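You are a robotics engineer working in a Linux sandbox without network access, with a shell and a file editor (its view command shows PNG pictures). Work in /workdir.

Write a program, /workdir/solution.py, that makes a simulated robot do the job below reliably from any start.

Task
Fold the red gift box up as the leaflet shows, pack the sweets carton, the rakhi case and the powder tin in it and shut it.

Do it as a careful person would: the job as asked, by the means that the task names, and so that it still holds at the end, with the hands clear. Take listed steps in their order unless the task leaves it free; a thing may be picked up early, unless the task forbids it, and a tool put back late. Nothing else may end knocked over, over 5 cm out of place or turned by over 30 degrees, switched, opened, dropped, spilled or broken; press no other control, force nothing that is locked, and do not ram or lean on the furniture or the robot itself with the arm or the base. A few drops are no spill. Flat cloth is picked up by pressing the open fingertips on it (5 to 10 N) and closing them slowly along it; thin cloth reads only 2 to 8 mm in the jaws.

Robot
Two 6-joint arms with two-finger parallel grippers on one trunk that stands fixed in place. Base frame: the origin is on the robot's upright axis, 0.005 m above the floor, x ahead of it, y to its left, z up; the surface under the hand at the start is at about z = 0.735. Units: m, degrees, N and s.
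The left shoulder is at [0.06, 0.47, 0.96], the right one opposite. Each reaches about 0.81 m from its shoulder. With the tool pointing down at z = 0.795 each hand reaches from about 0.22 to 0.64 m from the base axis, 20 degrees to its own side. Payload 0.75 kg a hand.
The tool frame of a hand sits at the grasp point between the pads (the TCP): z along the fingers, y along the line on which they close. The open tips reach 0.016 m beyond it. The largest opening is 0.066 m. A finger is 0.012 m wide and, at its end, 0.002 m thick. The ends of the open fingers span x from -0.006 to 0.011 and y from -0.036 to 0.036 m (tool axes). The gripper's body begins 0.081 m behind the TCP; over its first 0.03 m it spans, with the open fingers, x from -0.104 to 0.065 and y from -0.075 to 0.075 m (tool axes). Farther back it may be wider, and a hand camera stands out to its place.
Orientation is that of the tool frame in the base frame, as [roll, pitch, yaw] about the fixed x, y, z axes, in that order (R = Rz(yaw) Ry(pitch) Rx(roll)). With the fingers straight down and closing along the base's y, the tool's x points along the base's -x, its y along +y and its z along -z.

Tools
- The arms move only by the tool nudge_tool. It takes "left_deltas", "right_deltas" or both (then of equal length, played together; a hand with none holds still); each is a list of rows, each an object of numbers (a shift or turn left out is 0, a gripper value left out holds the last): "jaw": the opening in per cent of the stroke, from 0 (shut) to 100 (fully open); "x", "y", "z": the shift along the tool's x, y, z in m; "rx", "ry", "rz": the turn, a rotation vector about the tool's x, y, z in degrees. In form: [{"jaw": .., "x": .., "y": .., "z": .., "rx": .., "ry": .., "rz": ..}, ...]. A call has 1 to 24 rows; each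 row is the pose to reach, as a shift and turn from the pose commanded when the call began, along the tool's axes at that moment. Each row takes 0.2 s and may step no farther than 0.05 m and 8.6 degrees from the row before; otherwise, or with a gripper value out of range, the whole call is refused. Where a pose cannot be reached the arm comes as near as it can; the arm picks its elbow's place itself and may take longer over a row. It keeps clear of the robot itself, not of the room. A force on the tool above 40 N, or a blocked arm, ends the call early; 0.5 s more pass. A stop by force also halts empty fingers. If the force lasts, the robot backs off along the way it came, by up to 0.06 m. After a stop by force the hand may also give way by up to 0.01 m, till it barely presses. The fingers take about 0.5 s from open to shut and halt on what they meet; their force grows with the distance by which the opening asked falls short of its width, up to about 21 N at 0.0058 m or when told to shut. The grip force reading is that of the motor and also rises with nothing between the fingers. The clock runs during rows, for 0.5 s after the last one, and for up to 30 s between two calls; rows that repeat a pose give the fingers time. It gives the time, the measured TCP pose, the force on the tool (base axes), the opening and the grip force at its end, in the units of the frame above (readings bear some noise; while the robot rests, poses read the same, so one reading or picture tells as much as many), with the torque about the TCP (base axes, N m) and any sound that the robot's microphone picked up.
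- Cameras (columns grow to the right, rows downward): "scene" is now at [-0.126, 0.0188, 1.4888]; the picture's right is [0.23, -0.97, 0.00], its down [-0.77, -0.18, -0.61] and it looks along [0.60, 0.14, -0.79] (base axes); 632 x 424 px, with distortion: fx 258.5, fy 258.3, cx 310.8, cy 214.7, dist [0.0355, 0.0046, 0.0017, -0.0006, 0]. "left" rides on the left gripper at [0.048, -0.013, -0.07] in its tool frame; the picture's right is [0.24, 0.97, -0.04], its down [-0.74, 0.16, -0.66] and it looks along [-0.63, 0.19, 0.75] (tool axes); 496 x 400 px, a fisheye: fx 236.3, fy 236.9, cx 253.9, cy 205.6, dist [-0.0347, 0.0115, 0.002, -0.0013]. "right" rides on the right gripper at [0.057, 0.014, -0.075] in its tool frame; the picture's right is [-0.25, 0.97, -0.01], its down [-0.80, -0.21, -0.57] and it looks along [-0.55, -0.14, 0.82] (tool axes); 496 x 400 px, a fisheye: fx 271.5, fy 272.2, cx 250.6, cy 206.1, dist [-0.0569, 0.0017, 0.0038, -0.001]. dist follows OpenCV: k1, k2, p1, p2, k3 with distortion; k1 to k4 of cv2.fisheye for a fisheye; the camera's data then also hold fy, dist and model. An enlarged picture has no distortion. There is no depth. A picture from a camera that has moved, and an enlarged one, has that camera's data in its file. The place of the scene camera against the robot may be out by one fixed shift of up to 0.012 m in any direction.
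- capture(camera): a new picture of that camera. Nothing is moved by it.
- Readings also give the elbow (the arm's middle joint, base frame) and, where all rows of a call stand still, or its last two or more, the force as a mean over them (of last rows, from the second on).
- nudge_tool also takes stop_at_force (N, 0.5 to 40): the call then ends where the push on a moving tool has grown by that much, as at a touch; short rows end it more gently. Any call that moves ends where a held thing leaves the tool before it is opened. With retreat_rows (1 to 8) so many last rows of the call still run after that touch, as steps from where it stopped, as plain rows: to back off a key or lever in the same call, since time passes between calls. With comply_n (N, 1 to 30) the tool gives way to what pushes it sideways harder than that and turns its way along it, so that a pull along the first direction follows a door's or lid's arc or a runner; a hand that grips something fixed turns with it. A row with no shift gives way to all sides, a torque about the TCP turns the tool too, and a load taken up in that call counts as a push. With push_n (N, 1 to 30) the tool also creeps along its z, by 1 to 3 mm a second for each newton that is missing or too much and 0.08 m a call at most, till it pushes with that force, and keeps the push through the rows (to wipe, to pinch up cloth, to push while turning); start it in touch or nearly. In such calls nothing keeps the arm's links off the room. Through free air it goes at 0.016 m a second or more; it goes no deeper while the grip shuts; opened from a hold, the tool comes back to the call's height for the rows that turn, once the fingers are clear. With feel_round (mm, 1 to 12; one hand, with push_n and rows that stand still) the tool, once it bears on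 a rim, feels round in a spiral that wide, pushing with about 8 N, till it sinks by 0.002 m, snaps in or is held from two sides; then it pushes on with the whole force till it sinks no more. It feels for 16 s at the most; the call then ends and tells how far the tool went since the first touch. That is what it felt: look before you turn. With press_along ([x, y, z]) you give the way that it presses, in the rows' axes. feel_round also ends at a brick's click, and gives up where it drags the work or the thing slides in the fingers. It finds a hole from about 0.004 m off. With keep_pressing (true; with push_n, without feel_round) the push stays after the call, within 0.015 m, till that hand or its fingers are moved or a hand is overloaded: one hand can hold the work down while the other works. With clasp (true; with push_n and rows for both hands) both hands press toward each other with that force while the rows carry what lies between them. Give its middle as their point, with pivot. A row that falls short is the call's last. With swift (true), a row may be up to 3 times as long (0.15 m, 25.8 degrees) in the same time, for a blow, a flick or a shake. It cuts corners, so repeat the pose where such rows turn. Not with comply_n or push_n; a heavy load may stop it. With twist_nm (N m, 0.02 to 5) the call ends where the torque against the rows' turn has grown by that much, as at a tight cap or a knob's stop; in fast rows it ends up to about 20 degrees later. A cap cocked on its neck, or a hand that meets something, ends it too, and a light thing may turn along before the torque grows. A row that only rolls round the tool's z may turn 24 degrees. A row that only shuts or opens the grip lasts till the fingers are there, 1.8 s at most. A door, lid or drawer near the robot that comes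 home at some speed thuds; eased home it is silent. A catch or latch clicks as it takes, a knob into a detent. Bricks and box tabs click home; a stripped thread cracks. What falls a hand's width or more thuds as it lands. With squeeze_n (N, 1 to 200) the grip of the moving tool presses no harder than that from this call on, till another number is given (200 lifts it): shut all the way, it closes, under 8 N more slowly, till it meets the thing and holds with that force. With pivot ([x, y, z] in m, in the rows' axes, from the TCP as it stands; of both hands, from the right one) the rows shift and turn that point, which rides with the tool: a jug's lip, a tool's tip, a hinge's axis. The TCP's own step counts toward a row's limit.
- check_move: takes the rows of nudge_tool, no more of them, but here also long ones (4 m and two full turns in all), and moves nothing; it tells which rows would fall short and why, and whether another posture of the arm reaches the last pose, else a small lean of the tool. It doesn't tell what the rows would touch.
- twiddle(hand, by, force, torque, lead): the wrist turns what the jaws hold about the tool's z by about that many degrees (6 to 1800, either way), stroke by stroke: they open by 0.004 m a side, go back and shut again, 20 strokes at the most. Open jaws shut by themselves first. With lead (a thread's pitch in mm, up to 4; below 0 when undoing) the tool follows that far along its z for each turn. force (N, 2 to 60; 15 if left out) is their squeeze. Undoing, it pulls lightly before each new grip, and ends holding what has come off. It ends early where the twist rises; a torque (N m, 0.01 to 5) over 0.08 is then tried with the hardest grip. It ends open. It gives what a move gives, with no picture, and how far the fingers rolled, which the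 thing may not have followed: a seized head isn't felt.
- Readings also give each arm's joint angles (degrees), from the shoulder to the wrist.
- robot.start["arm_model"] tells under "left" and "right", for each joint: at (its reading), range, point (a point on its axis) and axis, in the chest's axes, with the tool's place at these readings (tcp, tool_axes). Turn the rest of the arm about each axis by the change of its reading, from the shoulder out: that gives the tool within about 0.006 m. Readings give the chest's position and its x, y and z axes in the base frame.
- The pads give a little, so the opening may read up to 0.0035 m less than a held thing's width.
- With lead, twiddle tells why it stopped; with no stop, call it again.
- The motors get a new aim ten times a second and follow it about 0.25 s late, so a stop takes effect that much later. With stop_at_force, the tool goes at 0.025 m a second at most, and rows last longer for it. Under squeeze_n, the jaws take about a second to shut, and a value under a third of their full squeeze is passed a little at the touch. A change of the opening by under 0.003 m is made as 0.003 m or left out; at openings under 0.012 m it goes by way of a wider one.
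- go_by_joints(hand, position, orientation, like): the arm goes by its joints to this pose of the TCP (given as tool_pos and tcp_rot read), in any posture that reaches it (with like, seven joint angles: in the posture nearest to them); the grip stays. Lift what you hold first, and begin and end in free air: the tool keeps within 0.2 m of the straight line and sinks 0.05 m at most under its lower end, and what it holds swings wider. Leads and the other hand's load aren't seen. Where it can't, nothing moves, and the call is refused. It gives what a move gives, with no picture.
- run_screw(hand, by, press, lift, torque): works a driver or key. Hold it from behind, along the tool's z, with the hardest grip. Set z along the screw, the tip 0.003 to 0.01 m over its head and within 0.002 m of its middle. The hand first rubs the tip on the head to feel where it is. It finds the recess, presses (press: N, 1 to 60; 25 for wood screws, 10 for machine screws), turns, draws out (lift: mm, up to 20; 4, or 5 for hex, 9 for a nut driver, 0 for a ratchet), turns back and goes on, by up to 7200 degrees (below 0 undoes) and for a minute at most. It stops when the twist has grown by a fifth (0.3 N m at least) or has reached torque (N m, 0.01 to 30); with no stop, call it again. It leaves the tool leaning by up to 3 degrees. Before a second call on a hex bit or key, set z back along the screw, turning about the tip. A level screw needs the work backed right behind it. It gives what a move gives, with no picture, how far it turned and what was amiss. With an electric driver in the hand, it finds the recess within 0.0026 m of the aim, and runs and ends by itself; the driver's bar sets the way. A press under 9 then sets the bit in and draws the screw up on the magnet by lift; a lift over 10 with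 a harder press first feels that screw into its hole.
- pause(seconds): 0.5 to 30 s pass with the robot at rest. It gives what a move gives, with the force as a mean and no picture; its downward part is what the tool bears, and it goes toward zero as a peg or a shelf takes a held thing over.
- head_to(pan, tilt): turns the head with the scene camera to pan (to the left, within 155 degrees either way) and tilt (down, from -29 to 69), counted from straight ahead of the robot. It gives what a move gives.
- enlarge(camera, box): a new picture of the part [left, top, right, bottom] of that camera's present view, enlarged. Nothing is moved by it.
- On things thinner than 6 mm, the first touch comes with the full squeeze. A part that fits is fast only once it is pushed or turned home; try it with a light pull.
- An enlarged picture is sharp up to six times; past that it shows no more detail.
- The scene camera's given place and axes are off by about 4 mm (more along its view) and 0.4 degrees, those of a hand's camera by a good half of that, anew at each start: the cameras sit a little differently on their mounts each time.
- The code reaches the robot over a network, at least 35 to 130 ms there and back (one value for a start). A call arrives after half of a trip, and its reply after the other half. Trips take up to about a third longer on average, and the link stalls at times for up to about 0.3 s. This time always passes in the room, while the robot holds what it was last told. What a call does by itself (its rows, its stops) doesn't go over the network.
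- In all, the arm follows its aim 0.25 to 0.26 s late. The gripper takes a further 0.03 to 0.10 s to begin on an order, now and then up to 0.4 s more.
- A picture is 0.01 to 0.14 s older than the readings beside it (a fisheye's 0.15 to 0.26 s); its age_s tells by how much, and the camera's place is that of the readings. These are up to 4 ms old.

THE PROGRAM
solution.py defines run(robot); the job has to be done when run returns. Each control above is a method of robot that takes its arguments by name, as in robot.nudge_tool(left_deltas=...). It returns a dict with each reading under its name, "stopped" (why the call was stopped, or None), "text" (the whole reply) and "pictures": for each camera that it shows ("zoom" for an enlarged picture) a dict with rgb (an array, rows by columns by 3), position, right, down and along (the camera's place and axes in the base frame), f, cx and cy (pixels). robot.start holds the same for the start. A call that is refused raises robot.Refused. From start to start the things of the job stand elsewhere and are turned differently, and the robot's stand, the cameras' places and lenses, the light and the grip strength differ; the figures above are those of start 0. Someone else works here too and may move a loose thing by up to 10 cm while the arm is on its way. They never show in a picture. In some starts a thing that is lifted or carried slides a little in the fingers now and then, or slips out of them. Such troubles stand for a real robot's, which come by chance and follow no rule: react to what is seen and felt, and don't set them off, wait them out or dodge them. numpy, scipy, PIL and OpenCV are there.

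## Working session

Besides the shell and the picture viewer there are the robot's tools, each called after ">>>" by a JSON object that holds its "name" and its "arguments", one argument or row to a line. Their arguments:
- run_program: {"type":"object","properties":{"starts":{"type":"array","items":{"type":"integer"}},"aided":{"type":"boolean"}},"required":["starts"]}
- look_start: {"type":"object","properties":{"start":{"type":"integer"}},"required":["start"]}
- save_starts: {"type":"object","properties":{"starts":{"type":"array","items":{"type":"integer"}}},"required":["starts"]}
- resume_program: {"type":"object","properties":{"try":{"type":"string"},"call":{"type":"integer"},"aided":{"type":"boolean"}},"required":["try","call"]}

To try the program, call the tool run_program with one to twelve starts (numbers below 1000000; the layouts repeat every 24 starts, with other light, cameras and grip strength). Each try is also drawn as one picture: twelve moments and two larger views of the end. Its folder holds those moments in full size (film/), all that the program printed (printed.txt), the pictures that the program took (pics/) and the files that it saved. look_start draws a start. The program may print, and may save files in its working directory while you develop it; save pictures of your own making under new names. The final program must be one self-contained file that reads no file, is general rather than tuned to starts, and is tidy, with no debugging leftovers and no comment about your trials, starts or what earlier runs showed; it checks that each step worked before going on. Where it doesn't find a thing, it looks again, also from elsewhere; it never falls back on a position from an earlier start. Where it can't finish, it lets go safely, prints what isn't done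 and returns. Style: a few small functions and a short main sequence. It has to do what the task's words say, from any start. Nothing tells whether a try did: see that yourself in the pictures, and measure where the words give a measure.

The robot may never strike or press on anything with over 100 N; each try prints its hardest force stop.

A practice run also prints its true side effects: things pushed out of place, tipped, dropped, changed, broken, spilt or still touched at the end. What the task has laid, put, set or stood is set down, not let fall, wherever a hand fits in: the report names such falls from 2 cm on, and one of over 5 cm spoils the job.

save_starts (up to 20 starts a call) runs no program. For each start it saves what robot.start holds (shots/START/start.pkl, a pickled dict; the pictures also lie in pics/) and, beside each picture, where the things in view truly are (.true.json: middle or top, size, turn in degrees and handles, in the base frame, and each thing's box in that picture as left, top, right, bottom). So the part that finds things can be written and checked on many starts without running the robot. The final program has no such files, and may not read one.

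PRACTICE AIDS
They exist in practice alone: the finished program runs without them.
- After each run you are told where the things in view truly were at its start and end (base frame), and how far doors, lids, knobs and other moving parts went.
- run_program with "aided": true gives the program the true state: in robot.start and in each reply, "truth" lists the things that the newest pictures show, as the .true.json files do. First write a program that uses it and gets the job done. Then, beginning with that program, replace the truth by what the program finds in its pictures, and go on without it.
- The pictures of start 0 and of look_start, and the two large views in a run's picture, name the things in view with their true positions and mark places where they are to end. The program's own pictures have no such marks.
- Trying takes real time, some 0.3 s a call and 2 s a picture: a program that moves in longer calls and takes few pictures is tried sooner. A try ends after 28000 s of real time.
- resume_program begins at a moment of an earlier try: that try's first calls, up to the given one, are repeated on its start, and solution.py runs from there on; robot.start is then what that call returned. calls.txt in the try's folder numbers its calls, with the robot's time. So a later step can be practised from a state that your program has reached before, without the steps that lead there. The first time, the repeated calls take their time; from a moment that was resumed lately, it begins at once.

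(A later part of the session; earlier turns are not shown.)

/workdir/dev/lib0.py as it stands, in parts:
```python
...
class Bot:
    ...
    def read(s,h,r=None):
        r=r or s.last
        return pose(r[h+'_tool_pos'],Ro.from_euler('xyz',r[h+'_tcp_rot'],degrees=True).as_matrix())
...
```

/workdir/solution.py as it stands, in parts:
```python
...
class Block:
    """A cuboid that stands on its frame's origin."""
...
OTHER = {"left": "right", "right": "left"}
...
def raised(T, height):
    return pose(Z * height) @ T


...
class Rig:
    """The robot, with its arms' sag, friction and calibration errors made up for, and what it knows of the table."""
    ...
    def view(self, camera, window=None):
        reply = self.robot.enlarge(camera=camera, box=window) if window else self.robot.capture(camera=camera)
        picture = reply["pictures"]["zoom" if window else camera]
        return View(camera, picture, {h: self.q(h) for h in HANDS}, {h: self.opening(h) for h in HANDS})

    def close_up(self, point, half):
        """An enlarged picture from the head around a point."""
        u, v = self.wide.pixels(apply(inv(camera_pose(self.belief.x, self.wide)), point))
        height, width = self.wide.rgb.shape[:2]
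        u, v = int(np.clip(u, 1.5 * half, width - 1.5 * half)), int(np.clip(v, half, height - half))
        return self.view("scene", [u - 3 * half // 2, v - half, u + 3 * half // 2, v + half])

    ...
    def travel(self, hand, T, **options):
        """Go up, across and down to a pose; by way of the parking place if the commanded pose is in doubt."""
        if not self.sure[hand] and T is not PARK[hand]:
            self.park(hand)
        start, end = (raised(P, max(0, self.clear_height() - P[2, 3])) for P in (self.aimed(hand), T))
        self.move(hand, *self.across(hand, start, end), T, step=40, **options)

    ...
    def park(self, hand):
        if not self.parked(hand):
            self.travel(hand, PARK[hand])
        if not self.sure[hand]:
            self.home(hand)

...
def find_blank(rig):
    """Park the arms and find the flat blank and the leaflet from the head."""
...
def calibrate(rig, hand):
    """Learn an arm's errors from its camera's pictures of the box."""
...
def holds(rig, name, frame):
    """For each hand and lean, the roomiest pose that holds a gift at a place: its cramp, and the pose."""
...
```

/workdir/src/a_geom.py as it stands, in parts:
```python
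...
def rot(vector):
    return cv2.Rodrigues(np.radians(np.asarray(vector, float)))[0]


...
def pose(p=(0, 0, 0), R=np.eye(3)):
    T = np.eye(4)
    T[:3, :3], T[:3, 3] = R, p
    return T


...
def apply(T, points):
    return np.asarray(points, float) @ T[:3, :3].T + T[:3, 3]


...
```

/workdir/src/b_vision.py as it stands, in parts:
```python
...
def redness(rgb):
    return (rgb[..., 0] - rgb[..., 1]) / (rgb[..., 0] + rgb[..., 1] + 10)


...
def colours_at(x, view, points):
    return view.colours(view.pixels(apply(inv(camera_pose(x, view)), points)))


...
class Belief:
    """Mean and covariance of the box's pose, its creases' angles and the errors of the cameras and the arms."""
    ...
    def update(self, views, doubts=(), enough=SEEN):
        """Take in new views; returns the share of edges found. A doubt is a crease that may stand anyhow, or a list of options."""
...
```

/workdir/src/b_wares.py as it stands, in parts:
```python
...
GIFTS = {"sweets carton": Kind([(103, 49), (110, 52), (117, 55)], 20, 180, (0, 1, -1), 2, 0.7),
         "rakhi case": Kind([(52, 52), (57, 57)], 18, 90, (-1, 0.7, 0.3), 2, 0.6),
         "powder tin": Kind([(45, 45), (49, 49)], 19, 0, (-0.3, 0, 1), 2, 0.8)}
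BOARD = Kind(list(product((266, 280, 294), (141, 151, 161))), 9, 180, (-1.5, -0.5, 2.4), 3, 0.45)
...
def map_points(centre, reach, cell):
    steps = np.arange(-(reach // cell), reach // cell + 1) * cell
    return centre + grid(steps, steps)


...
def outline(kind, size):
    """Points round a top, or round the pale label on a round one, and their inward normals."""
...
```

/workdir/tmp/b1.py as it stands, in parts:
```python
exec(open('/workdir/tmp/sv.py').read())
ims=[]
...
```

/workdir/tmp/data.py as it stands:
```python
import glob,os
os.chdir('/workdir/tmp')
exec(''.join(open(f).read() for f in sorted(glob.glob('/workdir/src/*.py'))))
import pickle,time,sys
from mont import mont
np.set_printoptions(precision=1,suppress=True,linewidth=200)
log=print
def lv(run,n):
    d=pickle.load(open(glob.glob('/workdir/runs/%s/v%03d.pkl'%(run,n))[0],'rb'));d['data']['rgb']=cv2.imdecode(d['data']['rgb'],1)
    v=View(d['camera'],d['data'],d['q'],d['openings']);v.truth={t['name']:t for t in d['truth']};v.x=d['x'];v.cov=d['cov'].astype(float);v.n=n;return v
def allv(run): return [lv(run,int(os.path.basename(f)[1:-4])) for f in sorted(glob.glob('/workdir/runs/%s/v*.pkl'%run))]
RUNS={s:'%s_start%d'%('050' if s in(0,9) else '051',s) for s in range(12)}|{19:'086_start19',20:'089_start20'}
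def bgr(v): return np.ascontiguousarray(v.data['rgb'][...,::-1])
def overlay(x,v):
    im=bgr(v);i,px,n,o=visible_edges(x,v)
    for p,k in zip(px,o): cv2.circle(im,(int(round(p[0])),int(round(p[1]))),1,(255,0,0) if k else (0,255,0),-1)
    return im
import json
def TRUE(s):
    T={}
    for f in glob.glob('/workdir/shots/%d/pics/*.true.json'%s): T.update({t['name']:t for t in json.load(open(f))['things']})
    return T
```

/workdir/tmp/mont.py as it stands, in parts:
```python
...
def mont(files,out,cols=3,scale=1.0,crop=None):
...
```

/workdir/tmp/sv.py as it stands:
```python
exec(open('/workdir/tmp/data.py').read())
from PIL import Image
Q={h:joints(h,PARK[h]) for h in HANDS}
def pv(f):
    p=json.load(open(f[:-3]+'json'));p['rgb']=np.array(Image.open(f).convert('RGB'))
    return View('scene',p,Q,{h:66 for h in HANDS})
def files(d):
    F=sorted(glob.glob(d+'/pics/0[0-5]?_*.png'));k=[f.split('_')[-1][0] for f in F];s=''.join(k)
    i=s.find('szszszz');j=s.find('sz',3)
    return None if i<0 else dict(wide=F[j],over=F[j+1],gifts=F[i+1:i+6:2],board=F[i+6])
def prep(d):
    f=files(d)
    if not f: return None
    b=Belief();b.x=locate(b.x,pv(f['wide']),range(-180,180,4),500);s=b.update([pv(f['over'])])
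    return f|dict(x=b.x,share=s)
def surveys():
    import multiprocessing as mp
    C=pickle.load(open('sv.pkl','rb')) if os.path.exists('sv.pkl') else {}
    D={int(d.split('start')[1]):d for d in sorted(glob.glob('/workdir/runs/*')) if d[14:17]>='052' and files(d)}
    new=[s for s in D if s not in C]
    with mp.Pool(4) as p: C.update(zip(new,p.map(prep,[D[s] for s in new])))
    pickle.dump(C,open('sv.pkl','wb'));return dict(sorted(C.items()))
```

>>> {"name": "save_starts", "arguments": {
  "starts": [1060,1061,1062,1063,1064,1065,1066,1067,1068,1069,1070,1071,1072,1073,1074,1075,1076,1077,1078,1079]
}}

```text
shots/1060: start.pkl, pics/000_scene.true.json, pics/000_right.true.json, pics/000_left.true.json
shots/1061: start.pkl, pics/000_scene.true.json, pics/000_right.true.json, pics/000_left.true.json
shots/1062: start.pkl, pics/000_scene.true.json, pics/000_right.true.json, pics/000_left.true.json
shots/1063: start.pkl, pics/000_scene.true.json, pics/000_right.true.json, pics/000_left.true.json
shots/1064: start.pkl, pics/000_scene.true.json, pics/000_right.true.json, pics/000_left.true.json
shots/1065: start.pkl, pics/000_scene.true.json, pics/000_right.true.json, pics/000_left.true.json
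shots/1066: start.pkl, pics/000_scene.true.json, pics/000_right.true.json, pics/000_left.true.json
shots/1067: start.pkl, pics/000_scene.true.json, pics/000_right.true.json, pics/000_left.true.json
shots/1068: start.pkl, pics/000_scene.true.json, pics/000_right.true.json, pics/000_left.true.json
shots/1069: start.pkl, pics/000_scene.true.json, pics/000_right.true.json, pics/000_left.true.json
shots/1070: start.pkl, pics/000_scene.true.json, pics/000_right.true.json, pics/000_left.true.json
shots/1071: start.pkl, pics/000_scene.true.json, pics/000_right.true.json, pics/000_left.true.json
shots/1072: start.pkl, pics/000_scene.true.json, pics/000_right.true.json, pics/000_left.true.json
shots/1073: start.pkl, pics/000_scene.true.json, pics/000_right.true.json, pics/000_left.true.json
shots/1074: start.pkl, pics/000_scene.true.json, pics/000_right.true.json, pics/000_left.true.json
shots/1075: start.pkl, pics/000_scene.true.json, pics/000_right.true.json, pics/000_left.true.json
shots/1076: start.pkl, pics/000_scene.true.json, pics/000_right.true.json, pics/000_left.true.json
shots/1077: start.pkl, pics/000_scene.true.json, pics/000_right.true.json, pics/000_left.true.json
shots/1078: start.pkl, pics/000_scene.true.json, pics/000_right.true.json, pics/000_left.true.json
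shots/1079: start.pkl, pics/000_scene.true.json, pics/000_right.true.json, pics/000_left.true.json
```

>>> {"name": "save_starts", "arguments": {
  "starts": [1080,1081,1082,1083,1084,1085,1086,1087,1088,1089,1090,1091,1092,1093,1094,1095,1096,1097,1098,1099]
}}

```text
shots/1080: start.pkl, pics/000_scene.true.json, pics/000_right.true.json, pics/000_left.true.json
shots/1081: start.pkl, pics/000_scene.true.json, pics/000_right.true.json, pics/000_left.true.json
shots/1082: start.pkl, pics/000_scene.true.json, pics/000_right.true.json, pics/000_left.true.json
shots/1083: start.pkl, pics/000_scene.true.json, pics/000_right.true.json, pics/000_left.true.json
shots/1084: start.pkl, pics/000_scene.true.json, pics/000_right.true.json, pics/000_left.true.json
shots/1085: start.pkl, pics/000_scene.true.json, pics/000_right.true.json, pics/000_left.true.json
shots/1086: start.pkl, pics/000_scene.true.json, pics/000_right.true.json, pics/000_left.true.json
shots/1087: start.pkl, pics/000_scene.true.json, pics/000_right.true.json, pics/000_left.true.json
shots/1088: start.pkl, pics/000_scene.true.json, pics/000_right.true.json, pics/000_left.true.json
shots/1089: start.pkl, pics/000_scene.true.json, pics/000_right.true.json, pics/000_left.true.json
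shots/1090: start.pkl, pics/000_scene.true.json, pics/000_right.true.json, pics/000_left.true.json
shots/1091: start.pkl, pics/000_scene.true.json, pics/000_right.true.json, pics/000_left.true.json
shots/1092: start.pkl, pics/000_scene.true.json, pics/000_right.true.json, pics/000_left.true.json
shots/1093: start.pkl, pics/000_scene.true.json, pics/000_right.true.json, pics/000_left.true.json
shots/1094: start.pkl, pics/000_scene.true.json, pics/000_right.true.json, pics/000_left.true.json
shots/1095: start.pkl, pics/000_scene.true.json, pics/000_right.true.json, pics/000_left.true.json
shots/1096: start.pkl, pics/000_scene.true.json, pics/000_right.true.json, pics/000_left.true.json
shots/1097: start.pkl, pics/000_scene.true.json, pics/000_right.true.json, pics/000_left.true.json
shots/1098: start.pkl, pics/000_scene.true.json, pics/000_right.true.json, pics/000_left.true.json
shots/1099: start.pkl, pics/000_scene.true.json, pics/000_right.true.json, pics/000_left.true.json
```

```bash
cd /workdir; cat > tmp/b2.py <<'EOF'
exec(open('/workdir/tmp/sv.py').read())
S=list(range(12))+list(range(1000,1100));L={}
for s in S: L.setdefault(s%24,{}).update(TRUE(s))
print('missing',[(k,n) for k in L for n in [*GIFTS,'small project board'] if n not in L[k]])
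R={}
def top(t): return pose([*1000*np.array(t['centre'][:2]),1000*(t['centre'][2]+t['size'][2]/2)],rot(Z*t['yaw'])),1000*np.array(t['size'])
for s in S:
    T=L[s%24];v=pv('/workdir/shots/%d/pics/000_scene.png'%s);x=Belief().x
    if 'small project board' not in T: continue
    F,sz=top(T['small project board']);p,n=outline(BOARD,sz)
    a,b=[colours_at(x,v,apply(F,p+g*n)[None])[0] for g in(13,-22)]
    ok=(a.max(1)>75)&(b.max(1)>85)&(redness(b)<.2)&(apply(F,p)[:,0]>260)
    c=apply(F,(0,0,0));im=colours_at(x,v,map_points(c-60*Y,230,3))[::-1,::-1,::-1].astype(np.uint8).copy();cv2.putText(im,str(s),(2,12),0,.45,(0,255,255),1)
    R[s]=dict(a=np.median(a[ok],0),b=np.median(b[ok],0),d=np.median((a-b)[ok]@BOARD.tint),ok=ok.mean(),im=im)
o=sorted(R,key=lambda s:R[s]['d'])
for s in o[:14]: r=R[s];print(s,s%24,r['a'].round(),r['b'].round(),round(r['d']),'%.2f'%r['ok'])
o2=sorted(R,key=lambda s:-redness(R[s]['b']));print([(s,round(float(redness(R[s]['b'])),2)) for s in o2[:8]])
o3=sorted(R,key=lambda s:R[s]['b'].sum());o4=sorted(R,key=lambda s:R[s]['a'][2]/R[s]['a'][0])
mont([R[s]['im'] for s in o[:16]+o2[:8]+o3[:4]+o3[-4:]+o4[:4]+o4[-4:]],'m.png',8,1)
EOF
python3 tmp/b2.py
```

```text
missing []
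1037 5 [113.  93.  67.] [116.  95.  67.] 3 0.50
1004 20 [157. 127.  87.] [163. 133. 100.] 5 0.62
1063 7 [117. 101.  94.] [140. 114. 110.] 7 0.87
1091 11 [159. 130. 111.] [168. 130. 119.] 9 0.85
1006 22 [141. 124.  86.] [153. 138. 104.] 10 0.57
1054 22 [114.  97.  76.] [145. 118. 106.] 18 0.62
1038 6 [170. 145. 134.] [188. 145. 140.] 21 0.94
1085 5 [168. 146. 119.] [193. 145. 128.] 27 1.00
1092 12 [120. 106.  95.] [140. 111.  97.] 28 0.86
1030 22 [154. 143. 102.] [170. 133. 125.] 31 0.80
1079 23 [138. 129.  89.] [184. 154. 128.] 31 0.89
1028 20 [144. 144. 113.] [228. 204. 174.] 32 0.69
1046 14 [139. 120. 111.] [158. 124. 112.] 32 0.71
1052 20 [113. 103.  86.] [125. 100.  85.] 32 0.74
[(1083, 0.17), (5, 0.16), (1064, 0.15), (1077, 0.15), (1048, 0.15), (1093, 0.14), (1094, 0.14), (1085, 0.14)]
```

View /workdir/tmp/m.png

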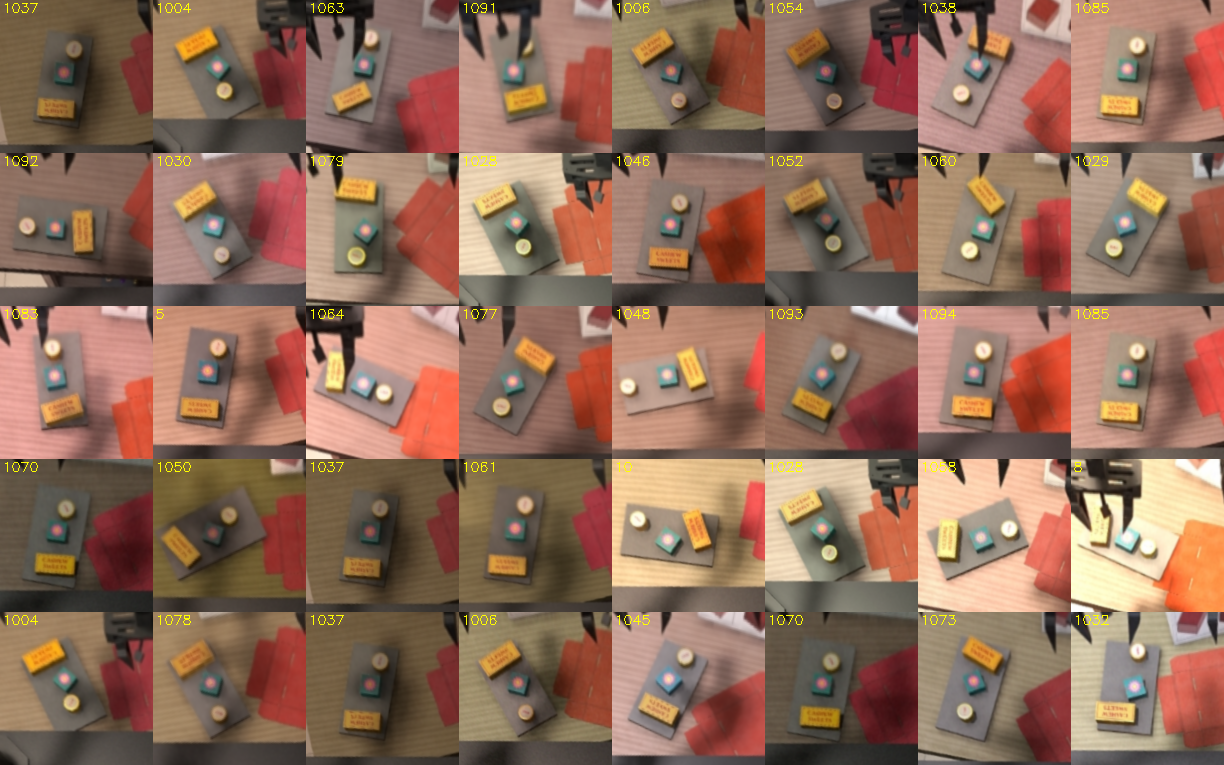

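```bash
cd /workdir && ./rs - 0 1 && cat >> solution.py <<'EOF'
def run(robot):
    rig=Rig(Spy(robot));find_blank(rig);calibrate(rig,'right')
    T={t['name']:t for t in rig.view('scene').truth};P={n:1000*np.array(T[n]['centre'])-9*Z for n in GIFTS}
    for n in GIFTS: rig.close_up(P[n],36)
    rig.close_up(np.mean(list(P.values()),0),64)
    for n in GIFTS: rig.blocks[n]=Block(pose(P[n],rot(Z*T[n]['yaw'])),1000*np.array(T[n]['size']))
    for n in GIFTS:
        H=holds(rig,n,rig.blocks[n].frame);k=min(H,key=lambda k:H[k][0]);h=k[0]
        with suppress(Failed):
            rig.park(OTHER[h]);rig.travel(h,raised(H[k][1]@pose(-50*Z),25),jaw=66,rest=2);rig.view(h)
EOF
```

```text
(no output)
```

>>> {"name": "run_program", "arguments": {
  "starts": [1037,1004,1063,1091,1006,1054,1050,1079],
  "aided": true
}}

```text
start 1037: the program ran to its end; ended at 64 s after 39 calls; force stops 0; side effects: none; picture: runs/099_start1037/film.png
truly, at the start (base frame, m): red gift box middle [0.456, -0.101, 0.742], turned -160.0 degrees; sweets carton middle [0.316, 0.284, 0.759], turned 86.0 degrees; red gift box inside top [0.457, -0.102, 0.743], turned -160.0 degrees; rakhi case middle [0.424, 0.262, 0.758], turned 84.0 degrees; powder tin middle [0.492, 0.232, 0.759], turned 166.0 degrees; red gift box right front ear middle [0.312, -0.046, 0.742], turned to -0.0 degrees (shut 90.0, open 0.0); red gift box front wall middle [0.421, -0.006, 0.742], turned to -0.0 degrees (shut 90.0, open 0.0); red gift box wall top middle [0.412, 0.02, 0.742], turned to -0.0 degrees (shut 90.0, open 0.0); red gift box inner wall middle [0.402, 0.047, 0.742], turned to -0.0 degrees (shut 90.0, open 0.0); red gift box right side middle [0.346, -0.141, 0.742], turned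 to -0.0 degrees (shut 90.0, open 0.0); small project board middle [0.418, 0.271, 0.745], turned 81.0 degrees; red gift box left front ear middle [0.531, 0.035, 0.742], turned to -0.0 degrees (shut 90.0, open 0.0); red gift box right back ear middle [0.381, -0.235, 0.742], turned to 0.0 degrees (shut 90.0, open 0.0); red gift box back wall middle [0.491, -0.195, 0.742], turned to -0.0 degrees (shut 90.0, open 0.0); red gift box left side middle [0.566, -0.06, 0.742], turned to -0.0 degrees (shut 90.0, open 0.0); red gift box left back ear middle [0.6, -0.154, 0.742], turned to 0.0 degrees (shut 90.0, open 0.0)
truly, at the end (base frame, m): red gift box middle [0.456, -0.101, 0.742], turned -160.0 degrees; sweets carton middle [0.316, 0.284, 0.759], turned 86.0 degrees; red gift box inside top [0.457, -0.102, 0.743], turned -160.0 degrees; rakhi case middle [0.424, 0.262, 0.758], turned 84.0 degrees; powder tin middle [0.492, 0.232, 0.759], turned 166.0 degrees; small project board middle [0.418, 0.271, 0.745], turned 81.0 degrees; red gift box left front ear middle [0.531, 0.035, 0.742], turned to -0.0 degrees (shut 90.0, open 0.0); red gift box inner wall middle [0.402, 0.047, 0.742], turned to -0.0 degrees (shut 90.0, open 0.0); red gift box wall top middle [0.412, 0.02, 0.742], turned to -0.0 degrees (shut 90.0, open 0.0); red gift box front wall middle [0.421, -0.006, 0.742], turned to -0.0 degrees (shut 90.0, open 0.0); red gift box left side middle [0.566, -0.06, 0.742], turned to -0.0 degrees (shut 90.0, open 0.0); red gift box right front ear middle [0.312, -0.046, 0.742], turned to -0.0 degrees (shut 90.0, open 0.0); red gift box right side middle [0.346, -0.141, 0.742], turned to -0.0 degrees (shut 90.0, open 0.0); red gift box left back ear middle [0.6, -0.154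, 0.742], turned to 0.0 degrees (shut 90.0, open 0.0); gift box leaflet middle [0.794, -0.063, 0.874], turned -86.0 degrees; red gift box right lid wing middle [0.425, -0.327, 0.742], turned to 0.0 degrees (shut 90.0, open 0.0)
truly, parts that move: red gift box right front ear turns from 90 (shut) to 0 (open) degrees: -0 at the start, -0 to -0 on the way, -0 at the end; red gift box front wall turns from 90 (shut) to 0 (open) degrees: -0 at the start, -0 to -0 on the way, -0 at the end; red gift box wall top turns from 90 (shut) to 0 (open) degrees: -0 at the start, -0 to -0 on the way, -0 at the end; red gift box inner wall turns from 90 (shut) to 0 (open) degrees: -0 at the start, -0 to -0 on the way, -0 at the end; red gift box right side turns from 90 (shut) to 0 (open) degrees: -0 at the start, -0 to -0 on the way, -0 at the end; red gift box left front ear turns from 90 (shut) to 0 (open) degrees: -0 at the start, -0 to -0 on the way, -0 at the end; red gift box right back ear turns from 90 (shut) to 0 (open) degrees: 0 at the start, 0 to 0 on the way, 0 at the end; red gift box back wall turns from 90 (shut) to 0 (open) degrees: -0 at the start, -0 to -0 on the way, -0 at the end

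start 1004: the program ran to its end; ended at 64 s after 39 calls; force stops 0; side effects: none; picture: runs/099_start1004/film.png
truly, at the start (base frame, m): red gift box middle [0.384, 0.011, 0.738], turned -166.0 degrees; sweets carton middle [0.43, 0.368, 0.755], turned 118.0 degrees; red gift box inside top [0.384, 0.01, 0.739], turned -166.0 degrees; rakhi case middle [0.363, 0.305, 0.755], turned 52.0 degrees; powder tin middle [0.292, 0.283, 0.756], turned 152.0 degrees; red gift box right front ear middle [0.245, 0.08, 0.738], turned to -0.0 degrees (shut 90.0, open 0.0); red gift box right side middle [0.27, -0.018, 0.738], turned to -0.0 degrees (shut 90.0, open 0.0); red gift box front wall middle [0.358, 0.109, 0.738], turned to -0.0 degrees (shut 90.0, open 0.0); red gift box wall top middle [0.351, 0.136, 0.738], turned to -0.0 degrees (shut 90.0, open 0.0); red gift box inner wall middle [0.344, 0.163, 0.738], turned to -0.0 degrees (shut 90.0, open 0.0); red gift box right back ear middle [0.295, -0.115, 0.738], turned to 0.0 degrees (shut 90.0, open 0.0); red gift box back wall middle [0.409, -0.086, 0.738], turned to -0.0 degrees (shut 90.0, open 0.0); red gift box left front ear middle [0.471, 0.139, 0.738], turned to -0.0 degrees (shut 90.0, open 0.0); red gift box left side middle [0.497, 0.04, 0.738], turned to -0.0 degrees (shut 90.0, open 0.0); small project board middle [0.349, 0.316, 0.742], turned -63.0 degrees; red gift box left back ear middle [0.522, -0.056, 0.738], turned to 0.0 degrees (shut 90.0, open 0.0)
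truly, at the end (base frame, m): red gift box middle [0.384, 0.011, 0.738], turned -166.0 degrees; sweets carton middle [0.43, 0.368, 0.755], turned 118.0 degrees; red gift box inside top [0.384, 0.01, 0.739], turned -166.0 degrees; rakhi case middle [0.363, 0.305, 0.755], turned 52.0 degrees; powder tin middle [0.292, 0.283, 0.756], turned 152.0 degrees; small project board middle [0.349, 0.316, 0.742], turned -63.0 degrees; red gift box inner wall middle [0.344, 0.163, 0.738], turned to -0.0 degrees (shut 90.0, open 0.0); red gift box wall top middle [0.351, 0.136, 0.738], turned to -0.0 degrees (shut 90.0, open 0.0); red gift box front wall middle [0.358, 0.109, 0.738], turned to -0.0 degrees (shut 90.0, open 0.0); red gift box right front ear middle [0.245, 0.08, 0.738], turned to -0.0 degrees (shut 90.0, open 0.0); red gift box left front ear middle [0.471, 0.139, 0.738], turned to -0.0 degrees (shut 90.0, open 0.0); red gift box right side middle [0.27, -0.018, 0.738], turned to -0.0 degrees (shut 90.0, open 0.0); red gift box left side middle [0.497, 0.04, 0.738], turned to -0.0 degrees (shut 90.0, open 0.0); red gift box back wall middle [0.409, -0.086, 0.738], turned to -0.0 degrees (shut 90.0, open 0.0); red gift box right back ear middle [0.295, -0.115, 0.738], turned to 0.0 degrees (shut 90.0, open 0.0); red gift box left back ear middle [0.522, -0.056, 0.738], turned to 0.0 degrees (shut 90.0, open 0.0)
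truly, parts that move: red gift box right front ear turns from 90 (shut) to 0 (open) degrees: -0 at the start, -0 to -0 on the way, -0 at the end; red gift box right side turns from 90 (shut) to 0 (open) degrees: -0 at the start, -0 to -0 on the way, -0 at the end; red gift box front wall turns from 90 (shut) to 0 (open) degrees: -0 at the start, -0 to -0 on the way, -0 at the end; red gift box wall top turns from 90 (shut) to 0 (open) degrees: -0 at the start, -0 to -0 on the way, -0 at the end; red gift box inner wall turns from 90 (shut) to 0 (open) degrees: -0 at the start, -0 to -0 on the way, -0 at the end; red gift box right back ear turns from 90 (shut) to 0 (open) degrees: 0 at the start, 0 to 0 on the way, 0 at the end; red gift box back wall turns from 90 (shut) to 0 (open) degrees: -0 at the start, -0 to -0 on the way, -0 at the end; red gift box left front ear turns from 90 (shut) to 0 (open) degrees: -0 at the start, -0 to -0 on the way, -0 at the end

start 1063: the program ran to its end; ended at 62 s after 38 calls; force stops 0; side effects: none; picture: runs/099_start1063/film.png
truly, at the start (base frame, m): red gift box middle [0.375, -0.298, 0.74], turned -165.0 degrees; sweets carton middle [0.41, 0.031, 0.757], turned -66.0 degrees; red gift box inside top [0.375, -0.299, 0.741], turned -165.0 degrees; rakhi case middle [0.503, -0.005, 0.757], turned 169.0 degrees; powder tin middle [0.579, -0.024, 0.758], turned 164.0 degrees; small project board middle [0.498, 0.011, 0.743], turned 78.0 degrees; red gift box inner wall middle [0.333, -0.146, 0.74], turned to -0.0 degrees (shut 90.0, open 0.0); red gift box back wall middle [0.401, -0.395, 0.74], turned to -0.0 degrees (shut 90.0, open 0.0); red gift box right back ear middle [0.288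, -0.425, 0.74], turned to 0.0 degrees (shut 90.0, open 0.0); red gift box wall top middle [0.341, -0.173, 0.74], turned to -0.0 degrees (shut 90.0, open 0.0); red gift box lid middle [0.427, -0.489, 0.74], turned to 0.0 degrees (shut 90.0, open 0.0); red gift box right side middle [0.262, -0.329, 0.74], turned to 0.0 degrees (shut 90.0, open 0.0); red gift box left back ear middle [0.514, -0.364, 0.74], turned to 0.0 degrees (shut 90.0, open 0.0); red gift box left front ear middle [0.461, -0.169, 0.74], turned to -0.0 degrees (shut 90.0, open 0.0); red gift box right lid wing middle [0.324, -0.52, 0.74], turned to 0.0 degrees (shut 90.0, open 0.0); red gift box front wall middle [0.348, -0.201, 0.74], turned to -0.0 degrees (shut 90.0, open 0.0)
truly, at the end (base frame, m): red gift box middle [0.375, -0.298, 0.74], turned -165.0 degrees; sweets carton middle [0.41, 0.031, 0.757], turned -66.0 degrees; red gift box inside top [0.375, -0.299, 0.741], turned -165.0 degrees; rakhi case middle [0.503, -0.005, 0.757], turned 169.0 degrees; powder tin middle [0.579, -0.024, 0.758], turned 164.0 degrees; small project board middle [0.498, 0.011, 0.743], turned 78.0 degrees; red gift box left front ear middle [0.461, -0.169, 0.74], turned to -0.0 degrees (shut 90.0, open 0.0); red gift box left side middle [0.488, -0.267, 0.74], turned to -0.0 degrees (shut 90.0, open 0.0); red gift box inner wall middle [0.333, -0.146, 0.74], turned to -0.0 degrees (shut 90.0, open 0.0); red gift box wall top middle [0.341, -0.173, 0.74], turned to -0.0 degrees (shut 90.0, open 0.0); red gift box front wall middle [0.348, -0.201, 0.74], turned to -0.0 degrees (shut 90.0, open 0.0); red gift box left back ear middle [0.514, -0.364, 0.74], turned to 0.0 degrees (shut 90.0, open 0.0); red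 gift box right front ear middle [0.235, -0.231, 0.74], turned to -0.0 degrees (shut 90.0, open 0.0); gift box leaflet middle [0.711, -0.398, 0.872], turned -95.0 degrees; red gift box back wall middle [0.401, -0.395, 0.74], turned to -0.0 degrees (shut 90.0, open 0.0); red gift box right side middle [0.262, -0.329, 0.74], turned to 0.0 degrees (shut 90.0, open 0.0)
truly, parts that move: red gift box inner wall turns from 90 (shut) to 0 (open) degrees: -0 at the start, -0 to -0 on the way, -0 at the end; red gift box back wall turns from 90 (shut) to 0 (open) degrees: -0 at the start, -0 to -0 on the way, -0 at the end; red gift box right back ear turns from 90 (shut) to 0 (open) degrees: 0 at the start, 0 to 0 on the way, 0 at the end; red gift box wall top turns from 90 (shut) to 0 (open) degrees: -0 at the start, -0 to -0 on the way, -0 at the end; red gift box lid turns from 90 (shut) to 0 (open) degrees: 0 at the start, 0 to 0 on the way, 0 at the end; red gift box right side turns from 90 (shut) to 0 (open) degrees: 0 at the start, 0 to 0 on the way, 0 at the end; red gift box left back ear turns from 90 (shut) to 0 (open) degrees: 0 at the start, 0 to 0 on the way, 0 at the end; red gift box left front ear turns from 90 (shut) to 0 (open) degrees: -0 at the start, -0 to -0 on the way, -0 at the end

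start 1091: the program ran to its end; ended at 61 s after 38 calls; force stops 0; side effects: none; picture: runs/099_start1091/film.png
truly, at the start (base frame, m): red gift box middle [0.451, -0.262, 0.744], turned 173.0 degrees; sweets carton middle [0.429, 0.033, 0.763], turned 103.0 degrees; red gift box inside top [0.451, -0.263, 0.745], turned 173.0 degrees; rakhi case middle [0.51, 0.068, 0.761], turned -8.0 degrees; powder tin middle [0.581, 0.034, 0.762], turned 107.0 degrees; small project board middle [0.518, 0.046, 0.748], turned 102.0 degrees; red gift box right side middle [0.334, -0.248, 0.744], turned to -0.0 degrees (shut 90.0, open 0.0); red gift box right back ear middle [0.323, -0.347, 0.744], turned to 0.0 degrees (shut 90.0, open 0.0); red gift box right front ear middle [0.347, -0.147, 0.744], turned to -0.0 degrees (shut 90.0, open 0.0); red gift box back wall middle [0.439, -0.362, 0.744], turned to -0.0 degrees (shut 90.0, open 0.0); red gift box front wall middle [0.462, -0.162, 0.744], turned to -0.0 degrees (shut 90.0, open 0.0); red gift box inner wall middle [0.469, -0.106, 0.744], turned to -0.0 degrees (shut 90.0, open 0.0); red gift box wall top middle [0.466, -0.133, 0.744], turned to -0.0 degrees (shut 90.0, open 0.0); red gift box left side middle [0.567, -0.275, 0.744], turned to -0.0 degrees (shut 90.0, open 0.0); red gift box right lid wing middle [0.32, -0.449, 0.744], turned to 0.0 degrees (shut 90.0, open 0.0); red gift box lid middle [0.428, -0.458, 0.744], turned to 0.0 degrees (shut 90.0, open 0.0)
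truly, at the end (base frame, m): red gift box middle [0.451, -0.262, 0.744], turned 173.0 degrees; sweets carton middle [0.429, 0.033, 0.763], turned 103.0 degrees; red gift box inside top [0.451, -0.263, 0.745], turned 173.0 degrees; rakhi case middle [0.51, 0.068, 0.761], turned -8.0 degrees; powder tin middle [0.581, 0.034, 0.762], turned 107.0 degrees; small project board middle [0.518, 0.046, 0.748], turned 102.0 degrees; red gift box inner wall middle [0.469, -0.106, 0.744], turned to -0.0 degrees (shut 90.0, open 0.0); red gift box wall top middle [0.466, -0.133, 0.744], turned to -0.0 degrees (shut 90.0, open 0.0); red gift box left front ear middle [0.578, -0.174, 0.744], turned to -0.0 degrees (shut 90.0, open 0.0); red gift box front wall middle [0.462, -0.162, 0.744], turned to -0.0 degrees (shut 90.0, open 0.0); red gift box right front ear middle [0.347, -0.147, 0.744], turned to -0.0 degrees (shut 90.0, open 0.0); red gift box right lid wing middle [0.32, -0.449, 0.744], turned to 0.0 degrees (shut 90.0, open 0.0); red gift box lid flap middle [0.417, -0.55, 0.744], turned to 0.0 degrees (shut 90.0, open 0.0); red gift box left side middle [0.567, -0.275, 0.744], turned to -0.0 degrees (shut 90.0, open 0.0); red gift box lid middle [0.428, -0.458, 0.744], turned to 0.0 degrees (shut 90.0, open 0.0); red gift box right back ear middle [0.323, -0.347, 0.744], turned to 0.0 degrees (shut 90.0, open 0.0)
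truly, parts that move: red gift box right side turns from 90 (shut) to 0 (open) degrees: -0 at the start, -0 to -0 on the way, -0 at the end; red gift box right back ear turns from 90 (shut) to 0 (open) degrees: 0 at the start, 0 to 0 on the way, 0 at the end; red gift box right front ear turns from 90 (shut) to 0 (open) degrees: -0 at the start, -0 to -0 on the way, -0 at the end; red gift box back wall turns from 90 (shut) to 0 (open) degrees: -0 at the start, -0 to -0 on the way, -0 at the end; red gift box front wall turns from 90 (shut) to 0 (open) degrees: -0 at the start, -0 to -0 on the way, -0 at the end; red gift box inner wall turns from 90 (shut) to 0 (open) degrees: -0 at the start, -0 to -0 on the way, -0 at the end; red gift box wall top turns from 90 (shut) to 0 (open) degrees: -0 at the start, -0 to -0 on the way, -0 at the end; red gift box left side turns from 90 (shut) to 0 (open) degrees: -0 at the start, -0 to -0 on the way, -0 at the end

start 1006: the program ran to its end; ended at 60 s after 38 calls; force stops 0; side effects: none; picture: runs/099_start1006/film.png
truly, at the start (base frame, m): red gift box middle [0.403, -0.061, 0.746], turned 166.0 degrees; sweets carton middle [0.45, 0.287, 0.763], turned 124.0 degrees; red gift box inside top [0.403, -0.062, 0.747], turned 166.0 degrees; rakhi case middle [0.38, 0.233, 0.763], turned 75.0 degrees; powder tin middle [0.291, 0.208, 0.763], turned 72.0 degrees; red gift box right side middle [0.29, -0.033, 0.746], turned to 0.0 degrees (shut 90.0, open 0.0); small project board middle [0.378, 0.245, 0.749], turned -60.0 degrees; red gift box front wall middle [0.428, 0.037, 0.746], turned to -0.0 degrees (shut 90.0, open 0.0); red gift box right front ear middle [0.314, 0.066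, 0.746], turned to -0.0 degrees (shut 90.0, open 0.0); red gift box back wall middle [0.379, -0.159, 0.746], turned to -0.0 degrees (shut 90.0, open 0.0); red gift box right back ear middle [0.266, -0.13, 0.746], turned to 0.0 degrees (shut 90.0, open 0.0); red gift box wall top middle [0.434, 0.064, 0.746], turned to -0.0 degrees (shut 90.0, open 0.0); red gift box inner wall middle [0.441, 0.091, 0.746], turned to -0.0 degrees (shut 90.0, open 0.0); red gift box left side middle [0.517, -0.089, 0.746], turned to -0.0 degrees (shut 90.0, open 0.0); red gift box left front ear middle [0.541, 0.009, 0.746], turned to -0.0 degrees (shut 90.0, open 0.0); red gift box left back ear middle [0.492, -0.186, 0.746], turned to 0.0 degrees (shut 90.0, open 0.0)
truly, at the end (base frame, m): red gift box middle [0.403, -0.061, 0.746], turned 166.0 degrees; sweets carton middle [0.45, 0.287, 0.763], turned 124.0 degrees; red gift box inside top [0.403, -0.062, 0.747], turned 166.0 degrees; rakhi case middle [0.38, 0.233, 0.763], turned 75.0 degrees; powder tin middle [0.291, 0.208, 0.763], turned 72.0 degrees; small project board middle [0.378, 0.245, 0.749], turned -60.0 degrees; red gift box right front ear middle [0.314, 0.066, 0.746], turned to -0.0 degrees (shut 90.0, open 0.0); red gift box inner wall middle [0.441, 0.091, 0.746], turned to -0.0 degrees (shut 90.0, open 0.0); red gift box wall top middle [0.434, 0.064, 0.746], turned to -0.0 degrees (shut 90.0, open 0.0); red gift box front wall middle [0.428, 0.037, 0.746], turned to -0.0 degrees (shut 90.0, open 0.0); red gift box right side middle [0.29, -0.033, 0.746], turned to 0.0 degrees (shut 90.0, open 0.0); red gift box left front ear middle [0.541, 0.009, 0.746], turned to -0.0 degrees (shut 90.0, open 0.0); red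 gift box right back ear middle [0.266, -0.13, 0.746], turned to 0.0 degrees (shut 90.0, open 0.0); red gift box left side middle [0.517, -0.089, 0.746], turned to -0.0 degrees (shut 90.0, open 0.0); red gift box lid flap middle [0.333, -0.343, 0.746], turned to 0.0 degrees (shut 90.0, open 0.0); red gift box back wall middle [0.379, -0.159, 0.746], turned to -0.0 degrees (shut 90.0, open 0.0)
truly, parts that move: red gift box right side turns from 90 (shut) to 0 (open) degrees: 0 at the start, 0 to 0 on the way, 0 at the end; red gift box front wall turns from 90 (shut) to 0 (open) degrees: -0 at the start, -0 to -0 on the way, -0 at the end; red gift box right front ear turns from 90 (shut) to 0 (open) degrees: -0 at the start, -0 to -0 on the way, -0 at the end; red gift box back wall turns from 90 (shut) to 0 (open) degrees: -0 at the start, -0 to -0 on the way, -0 at the end; red gift box right back ear turns from 90 (shut) to 0 (open) degrees: 0 at the start, 0 to 0 on the way, 0 at the end; red gift box wall top turns from 90 (shut) to 0 (open) degrees: -0 at the start, -0 to -0 on the way, -0 at the end; red gift box inner wall turns from 90 (shut) to 0 (open) degrees: -0 at the start, -0 to -0 on the way, -0 at the end; red gift box left side turns from 90 (shut) to 0 (open) degrees: -0 at the start, -0 to -0 on the way, -0 at the end

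start 1054: the program ran to its end; ended at 61 s after 38 calls; force stops 0; side effects: none; picture: runs/099_start1054/film.png
truly, at the start (base frame, m): red gift box middle [0.403, -0.061, 0.746], turned 166.0 degrees; sweets carton middle [0.45, 0.287, 0.763], turned 124.0 degrees; red gift box inside top [0.403, -0.062, 0.747], turned 166.0 degrees; rakhi case middle [0.38, 0.233, 0.763], turned 75.0 degrees; powder tin middle [0.291, 0.208, 0.763], turned 72.0 degrees; red gift box right side middle [0.29, -0.033, 0.746], turned to 0.0 degrees (shut 90.0, open 0.0); red gift box right front ear middle [0.314, 0.066, 0.746], turned to -0.0 degrees (shut 90.0, open 0.0); red gift box right back ear middle [0.266, -0.13, 0.746], turned to 0.0 degrees (shut 90.0, open 0.0); red gift box front wall middle [0.428, 0.037, 0.746], turned to -0.0 degrees (shut 90.0, open 0.0); red gift box wall top middle [0.434, 0.064, 0.746], turned to -0.0 degrees (shut 90.0, open 0.0); red gift box back wall middle [0.379, -0.159, 0.746], turned to -0.0 degrees (shut 90.0, open 0.0); red gift box inner wall middle [0.441, 0.091, 0.746], turned to -0.0 degrees (shut 90.0, open 0.0); small project board middle [0.378, 0.245, 0.749], turned -60.0 degrees; red gift box right lid wing middle [0.25, -0.23, 0.746], turned to 0.0 degrees (shut 90.0, open 0.0); red gift box left side middle [0.517, -0.089, 0.746], turned to -0.0 degrees (shut 90.0, open 0.0); red gift box left front ear middle [0.541, 0.009, 0.746], turned to -0.0 degrees (shut 90.0, open 0.0)
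truly, at the end (base frame, m): red gift box middle [0.403, -0.061, 0.746], turned 166.0 degrees; sweets carton middle [0.45, 0.287, 0.763], turned 124.0 degrees; red gift box inside top [0.403, -0.062, 0.747], turned 166.0 degrees; rakhi case middle [0.38, 0.233, 0.763], turned 75.0 degrees; powder tin middle [0.291, 0.208, 0.763], turned 72.0 degrees; small project board middle [0.378, 0.245, 0.749], turned -60.0 degrees; red gift box right front ear middle [0.314, 0.066, 0.746], turned to -0.0 degrees (shut 90.0, open 0.0); red gift box inner wall middle [0.441, 0.091, 0.746], turned to -0.0 degrees (shut 90.0, open 0.0); red gift box wall top middle [0.434, 0.064, 0.746], turned to -0.0 degrees (shut 90.0, open 0.0); red gift box front wall middle [0.428, 0.037, 0.746], turned to -0.0 degrees (shut 90.0, open 0.0); red gift box right side middle [0.29, -0.033, 0.746], turned to 0.0 degrees (shut 90.0, open 0.0); red gift box left front ear middle [0.541, 0.009, 0.746], turned to -0.0 degrees (shut 90.0, open 0.0); red gift box right back ear middle [0.266, -0.13, 0.746], turned to 0.0 degrees (shut 90.0, open 0.0); red gift box left side middle [0.517, -0.089, 0.746], turned to -0.0 degrees (shut 90.0, open 0.0); red gift box lid flap middle [0.333, -0.343, 0.746], turned to 0.0 degrees (shut 90.0, open 0.0); red gift box back wall middle [0.379, -0.159, 0.746], turned to -0.0 degrees (shut 90.0, open 0.0)
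truly, parts that move: red gift box right side turns from 90 (shut) to 0 (open) degrees: 0 at the start, 0 to 0 on the way, 0 at the end; red gift box right front ear turns from 90 (shut) to 0 (open) degrees: -0 at the start, -0 to -0 on the way, -0 at the end; red gift box right back ear turns from 90 (shut) to 0 (open) degrees: 0 at the start, 0 to 0 on the way, 0 at the end; red gift box front wall turns from 90 (shut) to 0 (open) degrees: -0 at the start, -0 to -0 on the way, -0 at the end; red gift box wall top turns from 90 (shut) to 0 (open) degrees: -0 at the start, -0 to -0 on the way, -0 at the end; red gift box back wall turns from 90 (shut) to 0 (open) degrees: -0 at the start, -0 to -0 on the way, -0 at the end; red gift box inner wall turns from 90 (shut) to 0 (open) degrees: -0 at the start, -0 to -0 on the way, -0 at the end; red gift box right lid wing turns from 90 (shut) to 0 (open) degrees: 0 at the start, 0 to 0 on the way, 0 at the end

start 1050: the program ran to its end; ended at 66 s after 40 calls; force stops 0; side effects: none; picture: runs/099_start1050/film.png
truly, at the start (base frame, m): red gift box middle [0.396, -0.073, 0.733], turned -175.0 degrees; sweets carton middle [0.359, 0.345, 0.751], turned -137.0 degrees; red gift box inside top [0.396, -0.074, 0.734], turned -175.0 degrees; rakhi case middle [0.398, 0.252, 0.75], turned -20.0 degrees; powder tin middle [0.451, 0.205, 0.751], turned 59.0 degrees; red gift box right side middle [0.28, -0.084, 0.733], turned to -0.0 degrees (shut 90.0, open 0.0); red gift box front wall middle [0.387, 0.027, 0.733], turned to 0.0 degrees (shut 90.0, open 0.0); red gift box right front ear middle [0.271, 0.018, 0.733], turned to -0.0 degrees (shut 90.0, open 0.0); red gift box wall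 top middle [0.385, 0.056, 0.733], turned to -0.1 degrees (shut 90.0, open 0.0); red gift box back wall middle [0.405, -0.173, 0.733], turned to 0.0 degrees (shut 90.0, open 0.0); red gift box inner wall middle [0.382, 0.083, 0.733], turned to -0.0 degrees (shut 90.0, open 0.0); red gift box right back ear middle [0.289, -0.183, 0.733], turned to 0.0 degrees (shut 90.0, open 0.0); red gift box left side middle [0.513, -0.063, 0.733], turned to 0.0 degrees (shut 90.0, open 0.0); red gift box left front ear middle [0.503, 0.039, 0.733], turned to -0.0 degrees (shut 90.0, open 0.0); red gift box left back ear middle [0.522, -0.162, 0.733], turned to 0.0 degrees (shut 90.0, open 0.0); small project board middle [0.411, 0.264, 0.737], turned 26.0 degrees
truly, at the end (base frame, m): red gift box middle [0.396, -0.073, 0.733], turned -175.0 degrees; sweets carton middle [0.359, 0.345, 0.751], turned -137.0 degrees; red gift box inside top [0.396, -0.074, 0.734], turned -175.0 degrees; rakhi case middle [0.398, 0.252, 0.75], turned -20.0 degrees; powder tin middle [0.451, 0.205, 0.751], turned 59.0 degrees; small project board middle [0.411, 0.264, 0.737], turned 26.0 degrees; red gift box inner wall middle [0.382, 0.083, 0.733], turned to -0.0 degrees (shut 90.0, open 0.0); red gift box wall top middle [0.385, 0.056, 0.733], turned to -0.1 degrees (shut 90.0, open 0.0); red gift box left front ear middle [0.503, 0.039, 0.733], turned to -0.0 degrees (shut 90.0, open 0.0); red gift box front wall middle [0.387, 0.027, 0.733], turned to 0.0 degrees (shut 90.0, open 0.0); red gift box right front ear middle [0.271, 0.018, 0.733], turned to -0.0 degrees (shut 90.0, open 0.0); red gift box left side middle [0.513, -0.063, 0.733], turned to 0.0 degrees (shut 90.0, open 0.0); red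 gift box right side middle [0.28, -0.084, 0.733], turned to -0.0 degrees (shut 90.0, open 0.0); red gift box left back ear middle [0.522, -0.162, 0.733], turned to 0.0 degrees (shut 90.0, open 0.0); red gift box back wall middle [0.405, -0.173, 0.733], turned to 0.0 degrees (shut 90.0, open 0.0); gift box leaflet middle [0.704, -0.119, 0.865], turned -86.0 degrees
truly, parts that move: red gift box right side turns from 90 (shut) to 0 (open) degrees: -0 at the start, -0 to -0 on the way, -0 at the end; red gift box front wall turns from 90 (shut) to 0 (open) degrees: 0 at the start, 0 to 0 on the way, 0 at the end; red gift box right front ear turns from 90 (shut) to 0 (open) degrees: -0 at the start, -0 to -0 on the way, -0 at the end; red gift box wall top turns from 90 (shut) to 0 (open) degrees: -0.1 at the start, -0.1 to -0.1 on the way, -0.1 at the end; red gift box back wall turns from 90 (shut) to 0 (open) degrees: 0 at the start, 0 to 0 on the way, 0 at the end; red gift box inner wall turns from 90 (shut) to 0 (open) degrees: -0 at the start, -0 to -0 on the way, -0 at the end; red gift box right back ear turns from 90 (shut) to 0 (open) degrees: 0 at the start, 0 to 0 on the way, 0 at the end; red gift box left side turns from 90 (shut) to 0 (open) degrees: 0 at the start, 0 to 0 on the way, 0 at the end

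start 1079: the program ran to its end; ended at 64 s after 39 calls; force stops 0; side effects: none; picture: runs/099_start1079/film.png
truly, at the start (base frame, m): red gift box middle [0.422, -0.175, 0.732], turned 142.0 degrees; sweets carton middle [0.545, 0.127, 0.75], turned -97.0 degrees; red gift box inside top [0.421, -0.176, 0.733], turned 142.0 degrees; rakhi case middle [0.426, 0.098, 0.75], turned 143.0 degrees; powder tin middle [0.35, 0.124, 0.751], turned -108.0 degrees; small project board middle [0.449, 0.12, 0.736], turned -91.0 degrees; red gift box right side middle [0.33, -0.103, 0.732], turned to 0.0 degrees (shut 90.0, open 0.0); red gift box back wall middle [0.359, -0.254, 0.732], turned to -0.0 degrees (shut 90.0, open 0.0); red gift box front wall middle [0.484, -0.096, 0.732], turned to -0.0 degrees (shut 90.0, open 0.0); red gift box right back ear middle [0.268, -0.181, 0.732], turned to 0.0 degrees (shut 90.0, open 0.0); red gift box right front ear middle [0.393, -0.023, 0.732], turned to -0.0 degrees (shut 90.0, open 0.0); red gift box wall top middle [0.502, -0.074, 0.732], turned to -0.0 degrees (shut 90.0, open 0.0); red gift box left side middle [0.514, -0.248, 0.732], turned to -0.0 degrees (shut 90.0, open 0.0); red gift box inner wall middle [0.519, -0.052, 0.732], turned to -0.0 degrees (shut 90.0, open 0.0); red gift box left back ear middle [0.451, -0.326, 0.732], turned to 0.0 degrees (shut 90.0, open 0.0); red gift box left front ear middle [0.576, -0.168, 0.732], turned to -0.0 degrees (shut 90.0, open 0.0)
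truly, at the end (base frame, m): red gift box middle [0.422, -0.175, 0.732], turned 142.0 degrees; sweets carton middle [0.545, 0.127, 0.75], turned -97.0 degrees; red gift box inside top [0.421, -0.176, 0.733], turned 142.0 degrees; rakhi case middle [0.426, 0.098, 0.75], turned 143.0 degrees; powder tin middle [0.35, 0.124, 0.751], turned -108.0 degrees; small project board middle [0.449, 0.12, 0.736], turned -91.0 degrees; red gift box right front ear middle [0.393, -0.023, 0.732], turned to -0.0 degrees (shut 90.0, open 0.0); red gift box right side middle [0.33, -0.103, 0.732], turned to 0.0 degrees (shut 90.0, open 0.0); red gift box inner wall middle [0.519, -0.052, 0.732], turned to -0.0 degrees (shut 90.0, open 0.0); red gift box wall top middle [0.502, -0.074, 0.732], turned to -0.0 degrees (shut 90.0, open 0.0); red gift box front wall middle [0.484, -0.096, 0.732], turned to -0.0 degrees (shut 90.0, open 0.0); red gift box right back ear middle [0.268, -0.181, 0.732], turned to 0.0 degrees (shut 90.0, open 0.0); red gift box lid flap middle [0.242, -0.403, 0.732], turned to 0.0 degrees (shut 90.0, open 0.0); red gift box left front ear middle [0.576, -0.168, 0.732], turned to -0.0 degrees (shut 90.0, open 0.0); red gift box back wall middle [0.359, -0.254, 0.732], turned to -0.0 degrees (shut 90.0, open 0.0); red gift box left lid wing middle [0.382, -0.4, 0.732], turned to 0.0 degrees (shut 90.0, open 0.0)
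truly, parts that move: red gift box right side turns from 90 (shut) to 0 (open) degrees: 0 at the start, 0 to 0 on the way, 0 at the end; red gift box back wall turns from 90 (shut) to 0 (open) degrees: -0 at the start, -0 to -0 on the way, -0 at the end; red gift box front wall turns from 90 (shut) to 0 (open) degrees: -0 at the start, -0 to -0 on the way, -0 at the end; red gift box right back ear turns from 90 (shut) to 0 (open) degrees: 0 at the start, 0 to 0 on the way, 0 at the end; red gift box right front ear turns from 90 (shut) to 0 (open) degrees: -0 at the start, -0 to -0 on the way, -0 at the end; red gift box wall top turns from 90 (shut) to 0 (open) degrees: -0 at the start, -0 to -0 on the way, -0 at the end; red gift box left side turns from 90 (shut) to 0 (open) degrees: -0 at the start, -0 to -0 on the way, -0 at the end; red gift box inner wall turns from 90 (shut) to 0 (open) degrees: -0 at the start, -0 to -0 on the way, -0 at the end
```

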